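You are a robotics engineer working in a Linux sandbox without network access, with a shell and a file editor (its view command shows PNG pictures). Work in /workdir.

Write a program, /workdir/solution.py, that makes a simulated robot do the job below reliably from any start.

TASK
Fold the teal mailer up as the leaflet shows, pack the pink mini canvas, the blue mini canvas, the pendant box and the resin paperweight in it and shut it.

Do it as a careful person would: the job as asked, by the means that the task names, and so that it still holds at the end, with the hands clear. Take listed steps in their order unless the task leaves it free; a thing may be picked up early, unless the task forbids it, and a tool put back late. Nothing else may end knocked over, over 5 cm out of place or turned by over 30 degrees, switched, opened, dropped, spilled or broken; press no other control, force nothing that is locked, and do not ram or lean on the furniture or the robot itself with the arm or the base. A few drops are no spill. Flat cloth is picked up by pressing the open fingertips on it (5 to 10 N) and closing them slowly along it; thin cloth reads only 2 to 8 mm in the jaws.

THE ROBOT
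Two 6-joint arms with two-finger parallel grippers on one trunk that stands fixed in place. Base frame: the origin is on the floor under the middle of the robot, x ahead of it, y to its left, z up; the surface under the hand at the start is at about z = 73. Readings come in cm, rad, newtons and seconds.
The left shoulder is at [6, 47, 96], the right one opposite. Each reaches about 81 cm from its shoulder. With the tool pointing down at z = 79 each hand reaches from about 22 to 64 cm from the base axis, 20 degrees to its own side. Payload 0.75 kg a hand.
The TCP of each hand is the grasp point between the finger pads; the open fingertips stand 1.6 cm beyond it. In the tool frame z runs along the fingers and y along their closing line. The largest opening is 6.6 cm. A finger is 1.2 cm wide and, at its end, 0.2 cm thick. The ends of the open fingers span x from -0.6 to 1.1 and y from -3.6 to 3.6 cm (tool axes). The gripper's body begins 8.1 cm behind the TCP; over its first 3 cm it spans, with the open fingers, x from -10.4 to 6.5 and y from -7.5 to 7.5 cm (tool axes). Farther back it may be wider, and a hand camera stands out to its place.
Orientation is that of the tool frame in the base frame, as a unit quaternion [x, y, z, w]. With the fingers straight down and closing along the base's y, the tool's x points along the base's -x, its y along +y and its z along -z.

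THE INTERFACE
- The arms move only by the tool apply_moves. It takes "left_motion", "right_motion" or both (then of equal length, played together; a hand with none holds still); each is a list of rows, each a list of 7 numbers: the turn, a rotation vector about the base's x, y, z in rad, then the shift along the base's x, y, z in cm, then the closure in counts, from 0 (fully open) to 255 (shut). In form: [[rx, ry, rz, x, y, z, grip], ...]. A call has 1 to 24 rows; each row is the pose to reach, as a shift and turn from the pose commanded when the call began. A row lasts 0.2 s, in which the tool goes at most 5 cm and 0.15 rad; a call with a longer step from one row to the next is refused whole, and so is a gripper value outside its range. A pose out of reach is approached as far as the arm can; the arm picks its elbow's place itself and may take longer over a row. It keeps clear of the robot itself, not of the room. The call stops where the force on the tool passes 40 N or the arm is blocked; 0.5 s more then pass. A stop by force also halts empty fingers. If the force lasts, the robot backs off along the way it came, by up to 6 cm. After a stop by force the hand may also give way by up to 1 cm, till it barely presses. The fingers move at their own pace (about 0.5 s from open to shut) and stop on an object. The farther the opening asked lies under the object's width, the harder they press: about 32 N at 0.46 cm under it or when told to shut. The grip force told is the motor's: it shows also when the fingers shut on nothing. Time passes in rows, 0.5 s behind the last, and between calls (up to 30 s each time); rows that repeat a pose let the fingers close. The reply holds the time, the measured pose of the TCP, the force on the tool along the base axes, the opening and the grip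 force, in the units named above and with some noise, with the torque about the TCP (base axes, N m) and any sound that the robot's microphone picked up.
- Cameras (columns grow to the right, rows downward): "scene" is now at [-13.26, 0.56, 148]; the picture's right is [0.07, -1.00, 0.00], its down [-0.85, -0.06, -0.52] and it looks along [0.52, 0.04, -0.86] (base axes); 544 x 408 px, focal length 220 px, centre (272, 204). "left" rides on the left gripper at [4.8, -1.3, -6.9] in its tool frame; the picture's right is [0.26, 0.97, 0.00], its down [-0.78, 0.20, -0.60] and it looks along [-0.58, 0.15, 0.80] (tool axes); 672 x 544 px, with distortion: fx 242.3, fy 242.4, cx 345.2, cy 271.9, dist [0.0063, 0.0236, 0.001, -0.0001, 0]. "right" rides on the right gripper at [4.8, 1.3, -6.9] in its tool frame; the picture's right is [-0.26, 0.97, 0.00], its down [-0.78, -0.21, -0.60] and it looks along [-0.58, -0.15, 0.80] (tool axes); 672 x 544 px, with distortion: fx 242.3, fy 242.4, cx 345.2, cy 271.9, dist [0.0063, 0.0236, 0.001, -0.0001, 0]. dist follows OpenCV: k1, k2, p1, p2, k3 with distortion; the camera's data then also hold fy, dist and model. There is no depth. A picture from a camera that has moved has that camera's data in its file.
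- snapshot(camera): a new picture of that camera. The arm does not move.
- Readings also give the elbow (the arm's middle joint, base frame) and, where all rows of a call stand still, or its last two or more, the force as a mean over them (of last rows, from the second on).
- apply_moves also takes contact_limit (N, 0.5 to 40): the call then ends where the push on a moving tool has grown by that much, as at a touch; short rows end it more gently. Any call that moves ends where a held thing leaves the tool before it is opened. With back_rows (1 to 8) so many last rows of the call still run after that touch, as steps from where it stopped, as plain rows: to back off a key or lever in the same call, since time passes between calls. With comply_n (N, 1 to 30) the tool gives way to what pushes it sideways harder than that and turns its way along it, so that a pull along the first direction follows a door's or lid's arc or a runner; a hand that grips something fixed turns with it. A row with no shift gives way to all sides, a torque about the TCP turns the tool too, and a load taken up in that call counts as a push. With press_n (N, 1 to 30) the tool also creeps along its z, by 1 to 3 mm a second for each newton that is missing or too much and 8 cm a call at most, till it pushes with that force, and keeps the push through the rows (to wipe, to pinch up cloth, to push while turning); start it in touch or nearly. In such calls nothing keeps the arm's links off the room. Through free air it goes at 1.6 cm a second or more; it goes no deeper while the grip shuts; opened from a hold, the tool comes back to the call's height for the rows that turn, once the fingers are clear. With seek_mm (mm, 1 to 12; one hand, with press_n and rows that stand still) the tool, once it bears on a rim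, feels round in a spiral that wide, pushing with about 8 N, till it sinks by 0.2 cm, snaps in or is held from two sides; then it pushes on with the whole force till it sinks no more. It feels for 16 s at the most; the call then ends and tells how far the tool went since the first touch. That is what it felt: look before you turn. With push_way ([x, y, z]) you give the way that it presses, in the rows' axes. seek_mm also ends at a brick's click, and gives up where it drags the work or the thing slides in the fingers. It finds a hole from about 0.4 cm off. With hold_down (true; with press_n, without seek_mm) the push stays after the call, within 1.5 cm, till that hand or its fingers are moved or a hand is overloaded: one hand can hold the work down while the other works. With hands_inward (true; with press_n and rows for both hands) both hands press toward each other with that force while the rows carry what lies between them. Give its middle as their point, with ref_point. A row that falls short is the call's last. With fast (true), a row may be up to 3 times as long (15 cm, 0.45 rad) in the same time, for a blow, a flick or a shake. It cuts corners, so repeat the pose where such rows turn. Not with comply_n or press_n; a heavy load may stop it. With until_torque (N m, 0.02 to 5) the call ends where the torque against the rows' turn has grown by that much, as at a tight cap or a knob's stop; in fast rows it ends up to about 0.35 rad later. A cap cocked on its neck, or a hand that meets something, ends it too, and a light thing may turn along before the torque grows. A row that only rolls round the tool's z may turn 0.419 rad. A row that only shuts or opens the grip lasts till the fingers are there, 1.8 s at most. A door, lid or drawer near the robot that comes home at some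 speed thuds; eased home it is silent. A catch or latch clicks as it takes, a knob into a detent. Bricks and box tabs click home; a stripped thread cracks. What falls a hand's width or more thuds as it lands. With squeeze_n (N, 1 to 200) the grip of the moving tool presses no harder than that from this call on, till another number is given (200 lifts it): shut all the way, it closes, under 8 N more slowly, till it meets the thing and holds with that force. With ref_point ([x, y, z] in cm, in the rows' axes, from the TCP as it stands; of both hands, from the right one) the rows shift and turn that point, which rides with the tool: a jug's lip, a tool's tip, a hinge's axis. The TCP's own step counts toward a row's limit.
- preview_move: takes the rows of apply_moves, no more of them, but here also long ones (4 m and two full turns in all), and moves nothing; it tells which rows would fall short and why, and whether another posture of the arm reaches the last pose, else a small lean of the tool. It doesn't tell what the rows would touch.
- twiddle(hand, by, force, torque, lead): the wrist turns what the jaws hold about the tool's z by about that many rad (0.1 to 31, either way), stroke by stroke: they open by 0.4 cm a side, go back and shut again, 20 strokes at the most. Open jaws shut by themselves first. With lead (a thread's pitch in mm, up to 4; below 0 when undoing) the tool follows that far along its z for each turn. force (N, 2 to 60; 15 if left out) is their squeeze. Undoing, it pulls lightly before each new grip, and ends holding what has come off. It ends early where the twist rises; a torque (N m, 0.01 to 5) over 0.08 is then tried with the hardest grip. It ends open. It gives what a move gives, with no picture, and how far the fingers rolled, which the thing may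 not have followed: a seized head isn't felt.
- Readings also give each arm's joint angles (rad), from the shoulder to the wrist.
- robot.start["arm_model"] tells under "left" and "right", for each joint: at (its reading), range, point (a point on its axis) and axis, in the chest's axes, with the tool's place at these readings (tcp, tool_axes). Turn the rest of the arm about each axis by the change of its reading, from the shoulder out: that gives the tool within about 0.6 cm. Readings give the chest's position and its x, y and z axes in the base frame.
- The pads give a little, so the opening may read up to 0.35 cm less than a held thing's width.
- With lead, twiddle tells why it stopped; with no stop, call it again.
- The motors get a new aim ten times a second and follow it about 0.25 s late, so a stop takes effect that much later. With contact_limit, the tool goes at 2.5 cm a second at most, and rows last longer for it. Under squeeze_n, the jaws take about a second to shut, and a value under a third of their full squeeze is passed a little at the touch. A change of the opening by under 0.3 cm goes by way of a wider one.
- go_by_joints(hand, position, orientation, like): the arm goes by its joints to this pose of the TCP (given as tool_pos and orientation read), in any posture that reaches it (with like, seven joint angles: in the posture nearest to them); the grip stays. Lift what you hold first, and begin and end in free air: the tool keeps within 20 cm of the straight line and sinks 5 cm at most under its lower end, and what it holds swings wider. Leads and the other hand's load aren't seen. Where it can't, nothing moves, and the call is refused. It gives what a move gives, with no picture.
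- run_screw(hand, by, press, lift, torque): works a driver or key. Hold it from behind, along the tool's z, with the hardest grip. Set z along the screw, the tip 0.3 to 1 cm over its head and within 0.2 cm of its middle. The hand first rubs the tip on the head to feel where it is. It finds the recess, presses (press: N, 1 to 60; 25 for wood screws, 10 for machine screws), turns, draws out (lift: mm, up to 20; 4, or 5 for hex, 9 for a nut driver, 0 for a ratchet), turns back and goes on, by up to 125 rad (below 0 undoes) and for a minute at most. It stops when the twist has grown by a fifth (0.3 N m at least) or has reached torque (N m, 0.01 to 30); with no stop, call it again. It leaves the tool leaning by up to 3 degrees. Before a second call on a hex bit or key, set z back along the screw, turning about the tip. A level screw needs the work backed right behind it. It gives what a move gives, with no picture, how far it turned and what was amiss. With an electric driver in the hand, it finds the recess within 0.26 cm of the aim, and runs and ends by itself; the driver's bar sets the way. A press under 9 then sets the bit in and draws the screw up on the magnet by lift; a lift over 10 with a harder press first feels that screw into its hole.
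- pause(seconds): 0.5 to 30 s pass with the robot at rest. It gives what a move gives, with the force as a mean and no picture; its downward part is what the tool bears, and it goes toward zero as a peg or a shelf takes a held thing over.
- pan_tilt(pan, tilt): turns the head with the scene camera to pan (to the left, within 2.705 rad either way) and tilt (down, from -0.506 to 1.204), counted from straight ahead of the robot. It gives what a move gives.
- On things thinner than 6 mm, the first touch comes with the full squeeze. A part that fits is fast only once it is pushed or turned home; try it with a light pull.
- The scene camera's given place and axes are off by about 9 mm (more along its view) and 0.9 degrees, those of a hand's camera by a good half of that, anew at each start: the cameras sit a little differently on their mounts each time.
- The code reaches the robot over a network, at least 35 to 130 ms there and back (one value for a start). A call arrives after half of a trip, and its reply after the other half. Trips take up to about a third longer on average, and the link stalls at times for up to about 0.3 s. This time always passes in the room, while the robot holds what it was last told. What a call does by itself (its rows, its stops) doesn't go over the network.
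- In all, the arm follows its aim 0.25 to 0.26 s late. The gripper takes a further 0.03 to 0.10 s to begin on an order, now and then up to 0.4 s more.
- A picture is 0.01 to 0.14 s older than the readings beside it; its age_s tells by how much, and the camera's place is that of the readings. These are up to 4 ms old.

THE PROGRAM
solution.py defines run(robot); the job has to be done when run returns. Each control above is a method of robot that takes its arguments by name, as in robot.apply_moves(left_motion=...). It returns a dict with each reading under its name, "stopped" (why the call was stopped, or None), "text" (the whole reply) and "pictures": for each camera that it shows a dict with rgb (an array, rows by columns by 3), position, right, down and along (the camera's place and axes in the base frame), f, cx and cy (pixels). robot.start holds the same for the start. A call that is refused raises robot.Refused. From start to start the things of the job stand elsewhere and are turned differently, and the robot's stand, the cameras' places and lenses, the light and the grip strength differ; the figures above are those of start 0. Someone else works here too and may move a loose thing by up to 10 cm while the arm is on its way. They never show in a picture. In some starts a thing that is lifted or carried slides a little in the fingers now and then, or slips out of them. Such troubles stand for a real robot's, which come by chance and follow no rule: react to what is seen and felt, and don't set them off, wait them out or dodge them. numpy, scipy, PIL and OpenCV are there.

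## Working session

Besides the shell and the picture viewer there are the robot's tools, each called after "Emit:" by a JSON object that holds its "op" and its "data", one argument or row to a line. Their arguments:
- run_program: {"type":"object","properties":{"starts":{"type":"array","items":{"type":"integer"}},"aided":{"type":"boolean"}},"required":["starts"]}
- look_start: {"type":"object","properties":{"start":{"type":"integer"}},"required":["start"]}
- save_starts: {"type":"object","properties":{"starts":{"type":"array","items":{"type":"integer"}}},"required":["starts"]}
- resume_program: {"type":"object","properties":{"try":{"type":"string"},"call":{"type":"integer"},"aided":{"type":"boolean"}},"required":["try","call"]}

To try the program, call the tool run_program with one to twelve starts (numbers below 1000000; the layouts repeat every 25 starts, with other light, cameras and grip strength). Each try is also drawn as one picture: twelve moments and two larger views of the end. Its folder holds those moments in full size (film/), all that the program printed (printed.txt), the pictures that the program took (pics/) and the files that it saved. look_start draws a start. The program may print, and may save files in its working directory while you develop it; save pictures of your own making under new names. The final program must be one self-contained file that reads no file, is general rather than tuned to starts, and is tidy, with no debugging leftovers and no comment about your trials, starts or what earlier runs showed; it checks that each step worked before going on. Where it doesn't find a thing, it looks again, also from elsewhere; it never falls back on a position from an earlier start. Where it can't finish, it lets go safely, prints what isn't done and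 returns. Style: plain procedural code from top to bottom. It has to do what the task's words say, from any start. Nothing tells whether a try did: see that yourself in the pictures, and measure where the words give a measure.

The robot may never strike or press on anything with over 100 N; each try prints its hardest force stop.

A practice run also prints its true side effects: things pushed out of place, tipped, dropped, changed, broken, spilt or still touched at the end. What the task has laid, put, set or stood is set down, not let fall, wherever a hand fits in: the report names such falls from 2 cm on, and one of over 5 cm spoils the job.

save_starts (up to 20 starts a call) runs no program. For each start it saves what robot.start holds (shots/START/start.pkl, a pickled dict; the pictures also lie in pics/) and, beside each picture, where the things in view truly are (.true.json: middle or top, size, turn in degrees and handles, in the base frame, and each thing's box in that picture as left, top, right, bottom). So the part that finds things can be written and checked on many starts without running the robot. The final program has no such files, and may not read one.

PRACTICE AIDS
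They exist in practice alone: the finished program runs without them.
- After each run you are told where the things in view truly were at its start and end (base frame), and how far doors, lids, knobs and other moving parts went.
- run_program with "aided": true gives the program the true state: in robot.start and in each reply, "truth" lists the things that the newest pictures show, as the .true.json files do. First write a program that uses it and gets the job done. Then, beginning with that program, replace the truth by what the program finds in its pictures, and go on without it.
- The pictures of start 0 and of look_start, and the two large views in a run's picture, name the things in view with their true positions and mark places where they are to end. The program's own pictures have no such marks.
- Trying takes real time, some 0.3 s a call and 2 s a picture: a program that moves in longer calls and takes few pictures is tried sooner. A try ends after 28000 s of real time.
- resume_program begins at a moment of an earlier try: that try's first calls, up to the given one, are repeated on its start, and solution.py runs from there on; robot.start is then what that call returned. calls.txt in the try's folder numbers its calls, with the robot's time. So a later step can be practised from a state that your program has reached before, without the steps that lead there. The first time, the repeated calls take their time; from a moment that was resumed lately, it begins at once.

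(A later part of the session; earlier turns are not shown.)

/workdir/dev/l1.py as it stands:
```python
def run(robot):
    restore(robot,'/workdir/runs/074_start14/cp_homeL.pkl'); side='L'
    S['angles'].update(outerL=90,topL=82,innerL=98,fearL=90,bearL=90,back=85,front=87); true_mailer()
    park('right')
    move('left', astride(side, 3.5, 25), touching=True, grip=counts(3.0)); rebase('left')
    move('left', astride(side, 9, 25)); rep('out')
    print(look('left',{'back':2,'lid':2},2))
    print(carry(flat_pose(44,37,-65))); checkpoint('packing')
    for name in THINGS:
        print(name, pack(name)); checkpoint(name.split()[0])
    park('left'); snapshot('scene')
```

```bash
cd /workdir/dev; cat p_see.py p_finger.py p_item.py p_pack.py l1.py t40.py
```

```text
# ---------------------------------------------------------------- finding the mailer
def silhouette_miss(pic, cam, angles):
    """How many of a grid of pixels gainsay this shape of the mailer."""
    if 'grid' not in channels(pic):
        h, w = pic['teal'].shape
        step = 2 if w < 600 else 6
        v, u = np.mgrid[2:h:step, 2:w:step].reshape(2, -1)
        pale = (pic['light'] > 0.4) & ~pic['is_teal']
        pic['grid'] = rays_of(pic, np.eye(4), np.c_[u, v].astype(float)), pic['is_teal'][v, u], pale[v, u]
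    rays, teal, pale = pic['grid']
    hit = cast(fold(angles), cam[:3, 3], rays @ cam[:3, :3].T) >= 0
    return int(np.sum(hit & pale) + np.sum(~hit & teal))


def search_mailer(pic, angles, xs, ys, yaws):
    """The poses on a grid at which the mailer covers most teal in a picture of the scene camera, best first."""
    cam, points = camera_of(channels(pic)), surface(angles)
    score = cv2.GaussianBlur(pic['is_teal'] - 1.0 * ((pic['light'] > 0.4) & ~pic['is_teal']), (0, 0), 1.2).astype(np.float32)
    places = np.array([(x, y, TABLE) for x in xs for y in ys])
    found = []
    for yaw in yaws:
        total = sample(score, project(pic, cam, places[:, None] + points @ turn_about(UP, yaw).T)).mean(1)
        found.append((total.max(), flat_pose(*places[total.argmax(), :2], yaw)))
    return [T for _, T in sorted(found, key=lambda f: -f[0])]


def level(T):
    return flat_pose(T[0, 3], T[1, 3], yaw_of(T))


def mailer_in_scene(pic, angles, near=None):
    """The mailer's pose in a picture of the scene camera, or None."""
    if near is None:
        grid = np.arange(20, 64, 1.5), np.arange(-14, 60, 1.5), np.arange(-180, 180, 6)
    else:
        span = np.arange(-15, 15.1, 1.25)
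        grid = near[0, 3] + span, near[1, 3] + span, yaw_of(near) + np.arange(-60, 61, 6)
    fits = []
    for T in search_mailer(pic, angles, *grid)[:4]:
        cam = np.linalg.inv(T) @ camera_of(pic)
        w, _, matched, total = fit_view(pic, lambda w: nudge(w) @ cam, [0.004, 0.004, 0.1, 2, 2, 0.6], angles, {}, (6, 4, 3, 3))
        fits.append((matched, total, level(T @ np.linalg.inv(nudge(w)))))
    matched, total, T = max(fits, key=lambda f: f[0])
    return T if matched > 0.3 * total and matched > 40 else None


def fit_hand_view(pic, view, slack, angles, loose, wide):
    """Fits the mailer to a hand camera's picture, and tries other angles for the loose creases."""
    reaches = (40, 28, 18, 12, 8, 5, 3, 3) if wide > 1 else (20, 12, 8, 5, 3, 3)
    near = {name: min(doubt, 8) for name, doubt in loose.items()}
    best = fit_view(pic, view, slack, angles, near, reaches)
    tried = {**dict.fromkeys(loose, 0.0), **best[1]}
    for name, doubt in loose.items():
        if doubt > 8:
            options = [a for a in angles.get(name, 0.0) + np.arange(-doubt, doubt + 1, 6.0) if a > -6] + [tried[name]]
            tried[name] = min(options, key=lambda a: silhouette_miss(pic, view(best[0]), {**tried, name: a}))
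    if any(tried[name] != best[1].get(name) for name in loose):
        other = fit_view(pic, view, slack, tried, near, reaches[-5:], best[0])
        best = min(best, other, key=lambda f: silhouette_miss(pic, view(f[0]), f[1]))
    return best
# ---------------------------------------------------------------- where the hand camera sits on the hand
# Two straight edges of a shut finger in the tool frame (a point at the tip, and the slopes dx/dz and dy/dz) and the tip's own edge.
FINGER = [0.844, 0.195, 1.64, -0.208, -0.416, -0.127, -0.007, 0.35, -0.095]


def finger_edges(opening, shape=FINGER):
    """Short pieces (start, end) along the fingers' outlines, each with a point inside the finger."""
    x1, y1, z1, dx1, dy1, x0, y0, dx0, dy0 = shape
    pieces = []
    for s in (-1, 1):
        def at(x, y, z):
            return [x, s * (opening / 2 + y), z]
        for d in np.linspace(0.35, 4.0, 16):
            inside = at(0.25, 0.1 * d, z1 - d)
            pieces.append([at(x1 - dx1 * e, y1 - dy1 * e, z1 - e) for e in (d, d + 0.1)] + [inside])
            pieces.append([at(x0 - dx0 * e, y0 - dy0 * e, z1 - e) for e in (d, d + 0.1)] + [inside])
        for f in np.linspace(0.25, 0.7, 8):
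            pieces.append([at(x0 + (x1 - x0) * e, 0.0, z1) for e in (f, f + 0.05)] + [at(0.25, 0.2, z1 - 1)])
    return np.array(pieces)


def finger_steps(pic, mount, pieces, reach):
    """Where the dark fingers end along the normals of the pieces: pixels, normals, and whether it is clear there."""
    a, b, inside = project(pic, mount, pieces).transpose(1, 0, 2)
    normal = (b - a)[:, ::-1] * (1, -1) / np.linalg.norm(b - a, axis=1)[:, None]
    normal *= np.sign(np.sum(normal * (a - inside), 1))[:, None]
    offs = np.arange(-reach - 3, reach + 4.0)
    top = sample(channels(pic)['white'].max(2), a[:, None] + offs[None, :, None] * normal[:, None])
    mid = np.arange(3, len(offs) - 3)
    rise = np.zeros_like(top)
    rise[:, 1:-1] = top[:, 2:] - top[:, :-2]
    good = ((rise[:, mid] >= rise[:, mid - 1]) & (rise[:, mid] > rise[:, mid + 1]) & (top[:, mid - 3] < 0.33)
            & (top[:, mid + 3] > 1.7 * top[:, mid - 3]) & (top[:, mid + 3] > 0.33) & (rise[:, mid] > 0.06))
    best = mid[np.argmin(np.where(good, np.abs(offs[mid]), 1e3), 1)]
    p, q, r = (rise[np.arange(len(a)), best + i] for i in (-1, 0, 1))
    off = offs[best] + np.clip(0.5 * (p - r) / np.minimum(p - 2 * q + r, -1e-6), -0.5, 0.5)
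    return a + off[:, None] * normal, normal, good.any(1)


def fit_mount(pic, mount, opening):
    """The camera's true pose in the tool frame, from the open fingers' outlines; and the share of them that matched."""
    pieces = finger_edges(opening)
    doubt = np.array([0.01, 0.01, 0.01, 0.4, 0.4, 0.4])
    v = np.zeros(6)
    for reach in (45, 30, 20, 12, 6, 4, 3):
        goal, normal, found = finger_steps(pic, mount @ nudge(v * doubt), pieces, reach)

        def miss(u):
            return np.sum((project(pic, mount @ nudge(u * doubt), pieces[:, 0]) - goal) * normal, 1)[found]

        for _ in range(4):
            e = miss(v)
            J = np.array([(miss(v + 1e-3 * d) - e) / 1e-3 for d in np.eye(6)]).T
            width = max(0.6, reach / 4)
            w = 0.5 / width ** 2 / (1 + (e / width) ** 2)
            v = v - np.linalg.solve(J.T @ (J * w[:, None]) + np.eye(6), J.T @ (w * e) + v)
    return mount @ nudge(v * doubt), np.sum(np.abs(miss(v)) < 1.2) / len(pieces)


def nominal_mount(hand):
    s = 1 if hand == 'left' else -1
    along, right = np.array([-0.577, 0.153 * s, 0.802]), np.array([0.256 * s, 0.967, 0.0])
    return camera_of({'right': right, 'down': np.cross(along, right), 'along': along, 'position': [4.8, -1.28 * s, -6.93]})


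# ---------------------------------------------------------------- finding the things to pack
# name -> width, length, height
THINGS = {'pink canvas': (5, 7, 1.6), 'blue canvas': (5, 7, 1.6), 'pendant box': (4.6, 4.6, 1.8), 'paperweight': (4.8, 4.8, 1.8)}
BOARD = 1.1


def colour_of(name, pic):
    """How well each pixel has the colour that marks a thing, from 0 to 1."""
    white = channels(pic)['white']
    r, g, b = np.moveaxis(white / (white.sum(2, keepdims=True) + 0.15), 2, 0)
    lit = np.clip((white.max(2) - 0.2) * 8, 0, 1)

    def above(value, low, span):
        return np.clip((value - low) / span, 0, 1)

    if name == 'pink canvas':
        return lit * above(r - g, 0.04, 0.1) * above(b - g + 0.12 * (r - g), -0.01, 0.03)
    if name == 'blue canvas':
        return lit * above(b - r, 0.03, 0.08) * above(b - g - 0.12 * (g - r), 0.0, 0.04)
    redness = (r - g) / np.maximum(r - b, 0.05)
    if name == 'pendant box':
        return above(white[..., 0], 0.5, 0.15) * above(r - b, 0.09, 0.05) * above(redness, 0.34, 0.05) * above(-redness, -0.59, 0.05)
    return lit * above(r - b, 0.04, 0.08) * above(redness, 0.57, 0.05) * above(-redness, -0.98, 0.1)


def spot_thing(name, pic, cam, centre, span, top):
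    """The middle of the place that has most of a thing's colour, within a span of a centre, and how much it has."""
    xs, ys = (middle + np.arange(-half, half + 0.01, 0.25) for middle, half in zip(centre, span))
    grid = np.stack(np.broadcast_arrays(xs[:, None], ys, top), -1)
    uv = project(pic, cam, grid)
    marks = sample(colour_of(name, pic).astype(np.float32), uv) * in_picture(pic, uv, 2)
    disc = cv2.getStructuringElement(cv2.MORPH_ELLIPSE, (25, 25)).astype(np.float32)
    ring = np.pad(disc, 10) - 0.7 * (cv2.getStructuringElement(cv2.MORPH_ELLIPSE, (45, 45)) - cv2.dilate(np.pad(disc, 10), np.ones((7, 7))))
    score = cv2.GaussianBlur(cv2.filter2D(marks.astype(np.float32), -1, ring / disc.sum()), (0, 0), 2)
    return grid[np.unravel_index(score.argmax(), score.shape)], score.max()


def rim_of(name):
    """Points round a thing's top face, and their outward normals."""
    width, length, _ = THINGS[name]
    if name == 'paperweight':
        normals = np.array([(cosine(a), sine(a), 0) for a in range(0, 360, 8)])
        return normals * width / 2, normals
    along = np.linspace(-0.44, 0.44, 12)
    points = [(s * width / 2, f * length, 0) for s in (-1, 1) for f in along] + [(f * width, s * length / 2, 0) for s in (-1, 1) for f in along]
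    return np.array(points), np.repeat([(-1, 0, 0), (1, 0, 0), (0, -1, 0), (0, 1, 0)], 12, 0).astype(float)


def fit_thing(name, pic, cam, near, deep=1.0):
    """The pose of a thing's top face that best matches its outline in a picture, and how well it does (0 to 1)."""
    points, normals = rim_of(name)
    white, marks = channels(pic)['white'], colour_of(name, pic).astype(np.float32)
    sight = unit(near - cam[:3, 3])

    def score(trials, reach):
        c, s = np.cos(trials[:, 3:4]), np.sin(trials[:, 3:4])

        def turned(rim):
            return np.stack([c * rim[:, 0] - s * rim[:, 1], s * rim[:, 0] + c * rim[:, 1], c * rim[:, 2]], -1)

        out = turned(normals)
        rim = turned(points) + (near + trials[:, :3] * (1, 1, 0) + trials[:, 2:3] * sight / sight[2])[:, None]
        rim[..., 2] -= THINGS[name][2] * (np.sum((cam[:3, 3] - rim) * out, -1) > 0)
        inner, outer = (sample(white, project(pic, cam, rim + d * out)) for d in (-reach, reach))
        step = np.clip(np.abs(inner - outer).max(2) / 0.12, 0, 1) * (np.minimum(inner.max(2), outer.max(2)) > 0.25)
        step -= 0.7 * sample(marks, project(pic, cam, rim + 0.5 * out))
        return step.mean(1) - 0.04 * np.sum(trials[:, :2] ** 2, 1) - 0.02 * trials[:, 2] ** 2

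    def grid(*axes):
        return np.array(np.meshgrid(*axes)).reshape(4, -1).T

    turns = [0] if name == 'paperweight' else np.radians(np.arange(0, 90 if name == 'pendant box' else 180, 6))
    trials = grid(*[np.arange(-1.2, 1.21, 0.3)] * 2, [-deep, 0, deep], turns)
    best = trials[score(trials, 0.25).argmax()]
    for size, reach in ((0.12, 0.16), (0.06, 0.1), (0.04, 0.08)):
        steps = np.arange(-2, 3) * size
        trials = best + grid(steps, steps, 3 * steps * deep, steps / 4 * (len(turns) > 1))
        scores = score(trials, reach)
        best = trials[scores >= scores.max() - 0.01].mean(0)
    return pose(turn_about(UP, np.degrees(best[3])), near + best[:3] * (1, 1, 0) + best[2] * sight / sight[2]), scores.max()


# ---------------------------------------------------------------- packing
# name -> where its top is to be in the mailer frame: the canvases side by side, the small things on them
BERTHS = {'pink canvas': (-3.1, 0.2, 1.88), 'blue canvas': (3.1, 0.2, 1.88), 'pendant box': (-3.0, 0.2, 3.68), 'paperweight': (3.0, 0.2, 3.68)}
SYMMETRY = {'pink canvas': 180, 'blue canvas': 180, 'pendant box': 90, 'paperweight': 30}
LEAST_COLOUR = {'pink canvas': 0.03, 'blue canvas': 0.12, 'pendant box': 0.2, 'paperweight': 0.06}


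def hold_of(name, way, pitch):
    """The tool's pose on a thing, in the frame of its top face, with the wrist leaning toward the camera's side by pitch."""
    turn = turn_about(UP, way) @ frame(-UP, [-1, 0, 0]) @ turn_about([0, 1, 0], -pitch)
    return pose(turn, UP * (0.4 - THINGS[name][2]) - turn @ tip_of())


def see_thing(name):
    """A thing's pose and the picture of the head's camera that shows it, or None."""
    for pan, tilt in ((0.0, 0.98), (-0.35, 0.9), (0.45, 0.95)):
        note(S['robot'].pan_tilt(pan=pan, tilt=tilt))
        pic = snapshot('scene')
        spot, share = spot_thing(name, pic, camera_of(pic), (45, 4), (23, 44), TABLE + THINGS[name][2] + BOARD / 2)
        if share > LEAST_COLOUR[name]:
            return fit_thing(name, pic, camera_of(pic), spot, 0)[0], pic
    return None, pic


def look_at_thing(hand, name, near):
    """A thing's pose as a hand's camera shows it, turned as nearly as its shape allows like the pose expected; or None."""
    pic = snapshot(hand)
    cam = true_pose(hand) @ S['mount'][hand]
    spot, share = spot_thing(name, pic, cam, near[:2, 3], (12, 12), near[2, 3])
    T, match = fit_thing(name, pic, cam, spot)
    print('   thing', name, 'share %.2f match %.2f' % (share, match), T[:3, 3], '%.0f' % yaw_of(T), 'true', thing_truth(name))
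    pickle.dump(dict(pic=pic['rgb'], meta={k: v for k, v in pic.items() if np.size(v) < 20}, cam=cam, near=near, T=T, name=name, true=thing_truth(name)), open('thing%03d.pkl' % NC[0], 'wb'))
    if share < LEAST_COLOUR[name] or match < 0.45:
        return None
    top = np.clip(T[2, 3] + 0.25 - THINGS[name][2], TABLE - 0.1, TABLE + BOARD + 0.3) + THINGS[name][2]
    period = SYMMETRY[name]
    turn = 0 if name == 'paperweight' else (yaw_of(T) - yaw_of(near) + period / 2) % period - period / 2
    return pose(turn_about(UP, yaw_of(near) + turn), [*T[:2, 3], top])


def holds(hand, name):
    return abs(S['now'][hand + '_grip_width'] - THINGS[name][0]) < 0.7


def choose_hold(name, T):
    """The hand and the hold that take a thing most easily. The left hand with a pitch of 25 can pack it straight away."""
    best = np.inf, None
    for cost, hand, pitch, skew in ((0, 'left', 25, 0), (1.0, 'right', 25, 0), (1.3, 'right', 38, 0), (1.4, 'left', 38, 0),
                                    (1.8, 'right', 38, 18), (1.8, 'right', 38, -18), (1.9, 'left', 38, 18), (1.9, 'left', 38, -18)):
        for way in range(skew, 360 + skew, SYMMETRY[name]):
            grasp = T @ hold_of(name, way, pitch)
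            if cost < best[0] and reach_of(hand, grasp) < 61:
                ease = cost + strain(hand, [shifted(grasp, 5 * UP), grasp]) + 0.02 * max(0, reach_of(hand, grasp) - 50)
                best = min(best, (ease, (hand, way, pitch)), key=lambda b: b[0])
    return best[1]


def reach_of(hand, T):
    """How far the wrist is from the shoulder."""
    return np.linalg.norm(T[:3, 3] - 20 * T[:3, 2] - S['chain'][hand]['points'][1])


def take_thing(hand, name, T, hold):
    """Looks at a thing from just above, grasps and lifts it. Gives its pose as seen, and whether the hand has it."""
    travel(hand, shifted(T @ hold, 5 * UP), grip=0, then=[T @ hold])
    seen = look_at_thing(hand, name, T)
    if seen is None or np.linalg.norm(gap(seen, T) * [0, 0, 12, 1, 1, 0]) > 5:
        return seen, False
< truncated lines 278-395 >
...('left',{'back':2,'lid':2},2))
    print(carry(flat_pose(44,37,-65))); checkpoint('packing')
    for name in THINGS:
        print(name, pack(name)); checkpoint(name.split()[0])
    park('left'); snapshot('scene')
exec(open('off.py').read())
import multiprocessing as mp, itertools, os
cp('076_start14/cp_paperweight'); S['angles'].update(back=85,front=87,lid=0)
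def on_card(name, spot, slant, s, angles, back=0.0):
    turns, shifts = fold({**S['angles'], **angles}); k=NAMES.index(name)
    out=np.array([sine(slant),cosine(slant),0])
    return at(turns[k] @ (np.array([*spot,0]) + back*out) + shifts[k], turns[k] @ frame(-out, s*UP), tip_of())
def wing_way(side,slant,s):
    sx=outward(side)[0]; n='wing'+side
    return [on_card(n,(sx*11.4,18.6),sx*slant,s,{n:0},6)]+[on_card(n,(sx*11.4,18.6),sx*slant,s,{n:a}) for a in (0,40,80,115,150,86)]+[on_card(n,(sx*11.4,18.6),sx*slant,s,{n:86},6)]
def far(way): return max((HANDPTS@T[:3,:3].T+T[:3,3])[:,0].max() for T in way)
if __name__=='__main__':
    S['mailer']=flat_pose(45,35,-90)
    for slant in (50,58,65,75):
        for s in (1,-1):
            print(slant,s,[worst(clearance(rel(on_card('wingR',(11.4,18.6),slant,s,{'wingR':a})),{**S['angles'],'wingR':a,'wingL':84},skip_fingers=('wingR',)),1) for a in (0,60,90,120,135,142)])
    def job(c):
        S['mailer']=flat_pose(*c); r=[]
        for side in 'RL':
            r.append(min((trouble('left',w)+max(0,far(w)-60),sl,s) for sl in (58,70) for s in (1,-1) for w in [wing_way(side,sl,s)]))
        return c,r
    C=list(itertools.product((38,42,46,50),(26,32,38,44),range(-180,180,20)))
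    print(os.cpu_count())
    with mp.Pool() as p: R=p.map(job,C)
    for i,side in enumerate('RL'):
        print(side); [print(c,'%.2f'%r[i][0],r[i][1:]) for c,r in sorted(R,key=lambda x:x[1][i][0])[:14]]
    print('both'); [print(c,['%.2f %d %d'%q for q in r]) for c,r in sorted(R,key=lambda x:max(x[1][0][0],x[1][1][0]))[:14]]
```

```bash
cd /workdir/dev; sed -n 50,181p p_pack.py; cat l1.py; tail -40 ../runs/078_start14/log.txt | cut -c1-220
```

```text
    for cost, hand, pitch, skew in ((0, 'left', 25, 0), (1.0, 'right', 25, 0), (1.3, 'right', 38, 0), (1.4, 'left', 38, 0),
                                    (1.8, 'right', 38, 18), (1.8, 'right', 38, -18), (1.9, 'left', 38, 18), (1.9, 'left', 38, -18)):
        for way in range(skew, 360 + skew, SYMMETRY[name]):
            grasp = T @ hold_of(name, way, pitch)
            if cost < best[0] and reach_of(hand, grasp) < 61:
                ease = cost + strain(hand, [shifted(grasp, 5 * UP), grasp]) + 0.02 * max(0, reach_of(hand, grasp) - 50)
                best = min(best, (ease, (hand, way, pitch)), key=lambda b: b[0])
    return best[1]


def reach_of(hand, T):
    """How far the wrist is from the shoulder."""
    return np.linalg.norm(T[:3, 3] - 20 * T[:3, 2] - S['chain'][hand]['points'][1])


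def take_thing(hand, name, T, hold):
    """Looks at a thing from just above, grasps and lifts it. Gives its pose as seen, and whether the hand has it."""
    travel(hand, shifted(T @ hold, 5 * UP), grip=0, then=[T @ hold])
    seen = look_at_thing(hand, name, T)
    if seen is None or np.linalg.norm(gap(seen, T) * [0, 0, 12, 1, 1, 0]) > 5:
        return seen, False
    if np.linalg.norm(gap(seen, T) * [0, 0, 12, 1, 1, 0]) > 1.5:
        move(hand, shifted(seen @ hold, 4 * UP))
        again = look_at_thing(hand, name, seen)
        seen = seen if again is None else again
    grasp = seen @ hold
    move(hand, shifted(grasp, 2.2 * UP))
    settle(hand, shifted(grasp, 2.2 * UP))
    move(hand, grasp, step=1.2)
    settle(hand, grasp, 0.3, 1)
    move(hand, *[aim_of(hand)] * 6, grip=255, squeeze_n=20, touching=True)
    show('gripped', hand)
    if not holds(hand, name):
        let_go(hand, 6.6)
        return seen, False
    move(hand, shifted(grasp, 3.2 * UP))
    return seen, holds(hand, name)


def let_go(hand, opening, rise=6):
    move(hand, *[aim_of(hand)] * 3, grip=counts(opening), squeeze_n=200, touching=True)
    rebase(hand)
    move(hand, shifted(aim_of(hand), rise * UP))


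def set_down(hand, name, T, opening):
    """Lowers what the hand holds till the tool is at a pose, and lets go. Tells whether the hand still had it there."""
    move(hand, shifted(T, 1.5 * UP), step=2.5)
    settle(hand, shifted(T, 1.5 * UP))
    move(hand, shifted(T, -0.2 * UP), step=1, touching=True)
    had = holds(hand, name)
    show('down', hand); snapshot(hand); print('   true', thing_truth(name))
    let_go(hand, opening, 8)
    return had


def relay_place(hand, name, hold, pic, error):
    """A clear place on the table where this hand can set a thing down and the left hand can easily take it.
    error is how far things truly lie from where the picture of the head's camera shows them."""
    ring = np.array([(r * cosine(a), r * sine(a), 0) for r in (0, 2.5, 4.5, 6) for a in range(0, 360, 20)])
    shoulder = S['chain'][hand]['points'][1]
    options = []
    for x in np.arange(29.0, 50, 1.5):
        for y in np.arange(-3.0, 17, 1.5):
            place = np.array([x, y, TABLE + THINGS[name][2]])
            colour = sample(channels(pic)['white'], project(pic, camera_of(pic), (ring + [x, y, TABLE] - error)[None]))[0]
            taken = np.mean((colour.min(1) < 0.72) | (np.ptp(colour, axis=1) > 0.15))
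            facing = np.degrees(np.arctan2(*(shoulder - place)[1::-1]) - np.arctan2(hold[1, 0], hold[0, 0]))
            T = pose(turn_about(UP, facing), place)
            far = min(reach_of('left', T @ hold_of(name, way, 25)) for way in range(0, 360, SYMMETRY[name]))
            options.append((30 * taken + max(0, reach_of(hand, T @ hold) - 56) + max(0, far - 54) + 0.3 * max(0, y - 11) + 0.3 * max(0, 33 - x), T))
    return min(options, key=lambda o: o[0])[1]


def berth_of(name):
    return S['mailer'] @ pose(np.eye(3), BERTHS[name])


def stow(name):
    """Carries what the left hand holds into the mailer. Tells whether it then lies there."""
    hold = hold_of(name, 0, 25)

    def over(x, y):
        return S['mailer'] @ pose(np.eye(3), [x, y, 7.6 + THINGS[name][2]]) @ hold

    travel('left', over(15, -7), TABLE + 6, then=[over(*BERTHS[name][:2]), berth_of(name) @ hold])
    if not (holds('left', name) and see_mailer({'back': 2, 'lid': 2}, 2)):
        return False
    move('left', over(*BERTHS[name][:2]))
    look('left', {'back': 2, 'lid': 2})
    if not (holds('left', name) and set_down('left', name, berth_of(name) @ hold, THINGS[name][0] + 0.75)):
        return False
    move('left', over(BERTHS[name][0], -2), grip=0)
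    return see_mailer({'back': 2, 'lid': 2}) and lies_inside(name, look_at_thing('left', name, berth_of(name)))


def lies_inside(name, T):
    return T is not None and (np.abs((np.linalg.inv(S['mailer']) @ T)[:2, 3]) < (7, 4.5)).all()


def pack(name):
    T = None
    for attempt in range(8):
        if T is None:
            for hand in HANDS[attempt == 0:]:
                park(hand)
            T, pic = see_thing(name)
            if T is None or lies_inside(name, T):
                return T is not None
            rough = T
            print('scene', name, T[:3, 3], yaw_of(T), thing_truth(name))
        choice = choose_hold(name, T)
        print('choice', choice)
        if choice is None:
            return False
        hand, way, pitch = choice
        if hand == 'left' or true_pose('left')[1, 3] < 28:
            park('right' if hand == 'left' else 'left')
        hold = hold_of(name, way, pitch)
        T, taken = take_thing(hand, name, T, hold)
        if taken and (hand, pitch) == ('left', 25):
            if stow(name):
                return True
            T = None
        elif taken:
            error = (T - rough)[:3, 3] * (1, 1, 0)
            T = relay_place(hand, name, hold, pic, error if np.linalg.norm(error) < 4.5 else 0 * error)
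            print('relay to', T[:3, 3], yaw_of(T))
            travel(hand, shifted(T @ hold, 4.3 * UP), TABLE + 6, then=[T @ hold])
            if not (holds(hand, name) and set_down(hand, name, T @ hold, 6.6)):
                T = None
    return False
def run(robot):
    restore(robot,'/workdir/runs/074_start14/cp_homeL.pkl'); side='L'
    S['angles'].update(outerL=90,topL=82,innerL=98,fearL=90,bearL=90,back=85,front=87); true_mailer()
    park('right')
    move('left', astride(side, 3.5, 25), touching=True, grip=counts(3.0)); rebase('left')
    move('left', astride(side, 9, 25)); rep('out')
    print(look('left',{'back':2,'lid':2},2))
    print(carry(flat_pose(44,37,-65))); checkpoint('packing')
    for name in THINGS:
        print(name, pack(name)); checkpoint(name.split()[0])
    park('left'); snapshot('scene')
534 pinched F[ 2. -1. -7.] R[0. 0. 0.] w0.20/6.60 | [46.1, 30.7, 73.3] y-136 t1 back=84.8 front=86.6 lid=0.4 tuck=0.1 wingL=-0.9 wingR=-0.1
537 at 50 F[  4. -10.  -6.] R[ 0. -0.  0.] w0.20/6.60 | [49.9, 29.2, 73.6] y-156 t3 back=84.8 front=86.6 lid=2.9 tuck=0.1 wingL=-0.9 wingR=28.2
540 at 100 F[-8.  2.  3.] R[ 1.  0. -1.] w0.20/6.60 | [51.6, 27.9, 73.9] y-165 t4 back=84.8 front=86.6 lid=4.6 tuck=0.1 wingL=-0.9 wingR=68.1
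543 at 150 F[-12.   3.   4.] R[-1. -0. -0.] w0.20/6.60 | [51.3, 26.7, 74.2] y-166 t6 back=84.8 front=86.6 lid=4.5 tuck=0.1 wingL=-0.8 wingR=118.3
549 left F[ 9. -5. -5.] R[-0.  0.  1.] w3.99/6.60 | [51.8, 27.5, 73.1] y-167 t0 back=84.8 front=86.6 lid=0.6 tuck=0.1 wingL=-0.8 wingR=58.2
550 look3 l FAIL 30/165 err [-5.61  2.48] 29.8 wingR=90(58) lid=-15(1) tw[ 0.8  0.8 -2. ] sh[ 0.   0.  -0.2] 0.3s
None
CHECKPOINT wingR 550 t 848.4
  joints 552 left [  14.    6.    0.   85.    4.   90. -120.] -> [  15.    6.    0.   86.    3.   89. -119.] t 850.4 854.5
554 look4 l FAIL 3/168 err [-5.61  2.48] 29.8 front=87(87) tw[0.2 0.  0.4] sh[-0.  0. -0.] 0.2s
False
CHECKPOINT stationL 554 t 856.3
wingL -1 -58 12.363780623093874
556 look5 l ok 132/246 err [ 0.05 -0.58] 3.1 lid=0(1) wingL=1(-1) tw[-2.5 -4.1  0. ] sh[-0.1  0.   0.4] 0.2s
562 pinched F[ 3. -1. -5.] R[-0. -0.  0.] w0.00/6.60 | [51.8, 27.5, 73.1] y-167 t0 back=84.8 front=86.6 lid=0.6 tuck=0.1 wingL=-0.8 wingR=58.2
565 at 50 F[-14.   1.   0.] R[ 1. -1.  1.] w0.00/6.60 | [51.8, 27.5, 73.1] y-167 t0 back=84.8 front=86.6 lid=0.6 tuck=0.1 wingL=-0.8 wingR=58.2
   TEXT 566 ['left hand out of reach, approached as far as the arm can: row 10 (row 10: the arm is stretched; short by 0.7 cm and 0.105 rad)']
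568 at 100 F[ 5. -2. -5.] R[0. 0. 1.] w0.00/6.60 | [51.8, 27.5, 73.1] y-167 t0 back=84.8 front=86.6 lid=0.6 tuck=0.1 wingL=-0.8 wingR=58.2
   TEXT 569 ["left hand out of reach, approached as far as the arm can: row 18 (row 18: the arm can't take that pose from this posture; short by 0.9 cm and 0.035 rad)"]
571 at 150 F[11. -3. -8.] R[ 0. -0.  1.] w0.00/6.60 | [51.8, 27.5, 73.1] y-167 t0 back=84.8 front=86.6 lid=0.6 tuck=0.1 wingL=-0.8 wingR=58.2
   TEXT 573 ["left hand out of reach, approached as far as the arm can: row 1 (row 1: the arm can't take that pose from this posture; short by 1.8 cm and 0.07 rad)"]
577 left F[-17.  -0.   1.] R[0. 0. 0.] w3.99/6.60 | [51.8, 27.5, 73.1] y-167 t0 back=84.8 front=86.6 lid=0.6 tuck=0.1 wingL=-0.8 wingR=58.2
578 look6 l FAIL 34/106 err [ 0.05 -0.58] 3.1 wingL=73(-1) lid=-15(1) tw[-0.5 -1.1 -0.2] sh[ 0.  -0.   0.1] 0.2s
None
CHECKPOINT wingL 578 t 910.6
581 look7 l ok 42/116 err [ 0.2  -0.34] 0.3 front=86(87) tw[-0.2 -1.  -0.2] sh[-0.  -0.   0.2] 0.2s
584 taken l [-2.5 -6.1  2.9] F[14. -3. -1.] w0.2 | [52.1, 27.3, 73.3] y-165 t1 back=85 bearL=90 fearL=90 fearR=90 front=86 innerL=98 innerR=96 outerL=90 topL=82 topR=83
589 look8 l ok 67/169 err [ 0.23 -0.14] -1.1 front=92(87) tw[ 2.8 -0.1 -0. ] sh[-0.  -0.  -0.1] 0.2s
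True
CHECKPOINT stationT 589 t 931.2
tuck -1 0 0.15465127471830908
591 look9 l ok 58/128 err [0.76 0.72] -0.2 lid=1(0) tuck=0(0) tw[ 1.4 -1.8  0.2] sh[-0. -0.  0.] 0.2s
595 pinched F[-14.   1.   0.] R[-0.  0. -1.] w0.20/6.60 | [43.3, 33.5, 73.3] y-28 t1 back=84.8 lid=-0.5 tuck=0.3 wingL=-0.8 wingR=58.2
598 at 50 F[ 5. -3. 11.] R[ 0. -0.  1.] w0.20/6.60 | [43.5, 34.4, 73.5] y-27 t4 back=84.8 front=86.7 lid=4.1 tuck=50.1 wingL=-0.8 wingR=58.2
601 at 100 F[-8.  5.  8.] R[ 0.  0. -0.] w0.20/6.60 | [43.1, 35.0, 73.6] y-27 t4 back=84.8 front=86.7 lid=4.0 tuck=101.0 wingL=-0.8 wingR=58.2
604 at 112 F[-8.  4.  8.] R[-0.  1.  0.] w0.23/6.60 | [43.2, 35.3, 73.5] y-27 t3 back=84.8 front=86.7 lid=3.7 tuck=112.1 wingL=-0.8 wingR=58.2
610 left F[ 0.  2. -8.] R[ 0. -1.  0.] w3.99/6.60 | [43.7, 35.5, 73.1] y-26 t0 back=84.8 front=86.7 lid=1.0 tuck=53.8 wingL=-0.8 wingR=58.2
611 look10 l FAIL 64/201 err [ 0.36 -1.38] -2.2 lid=-2(1) tuck=58(54) tw[1.  0.9 1.2] sh[-0.   0.  -0.1] 0.2s
None
CHECKPOINT tuck 611 t 953.2
```

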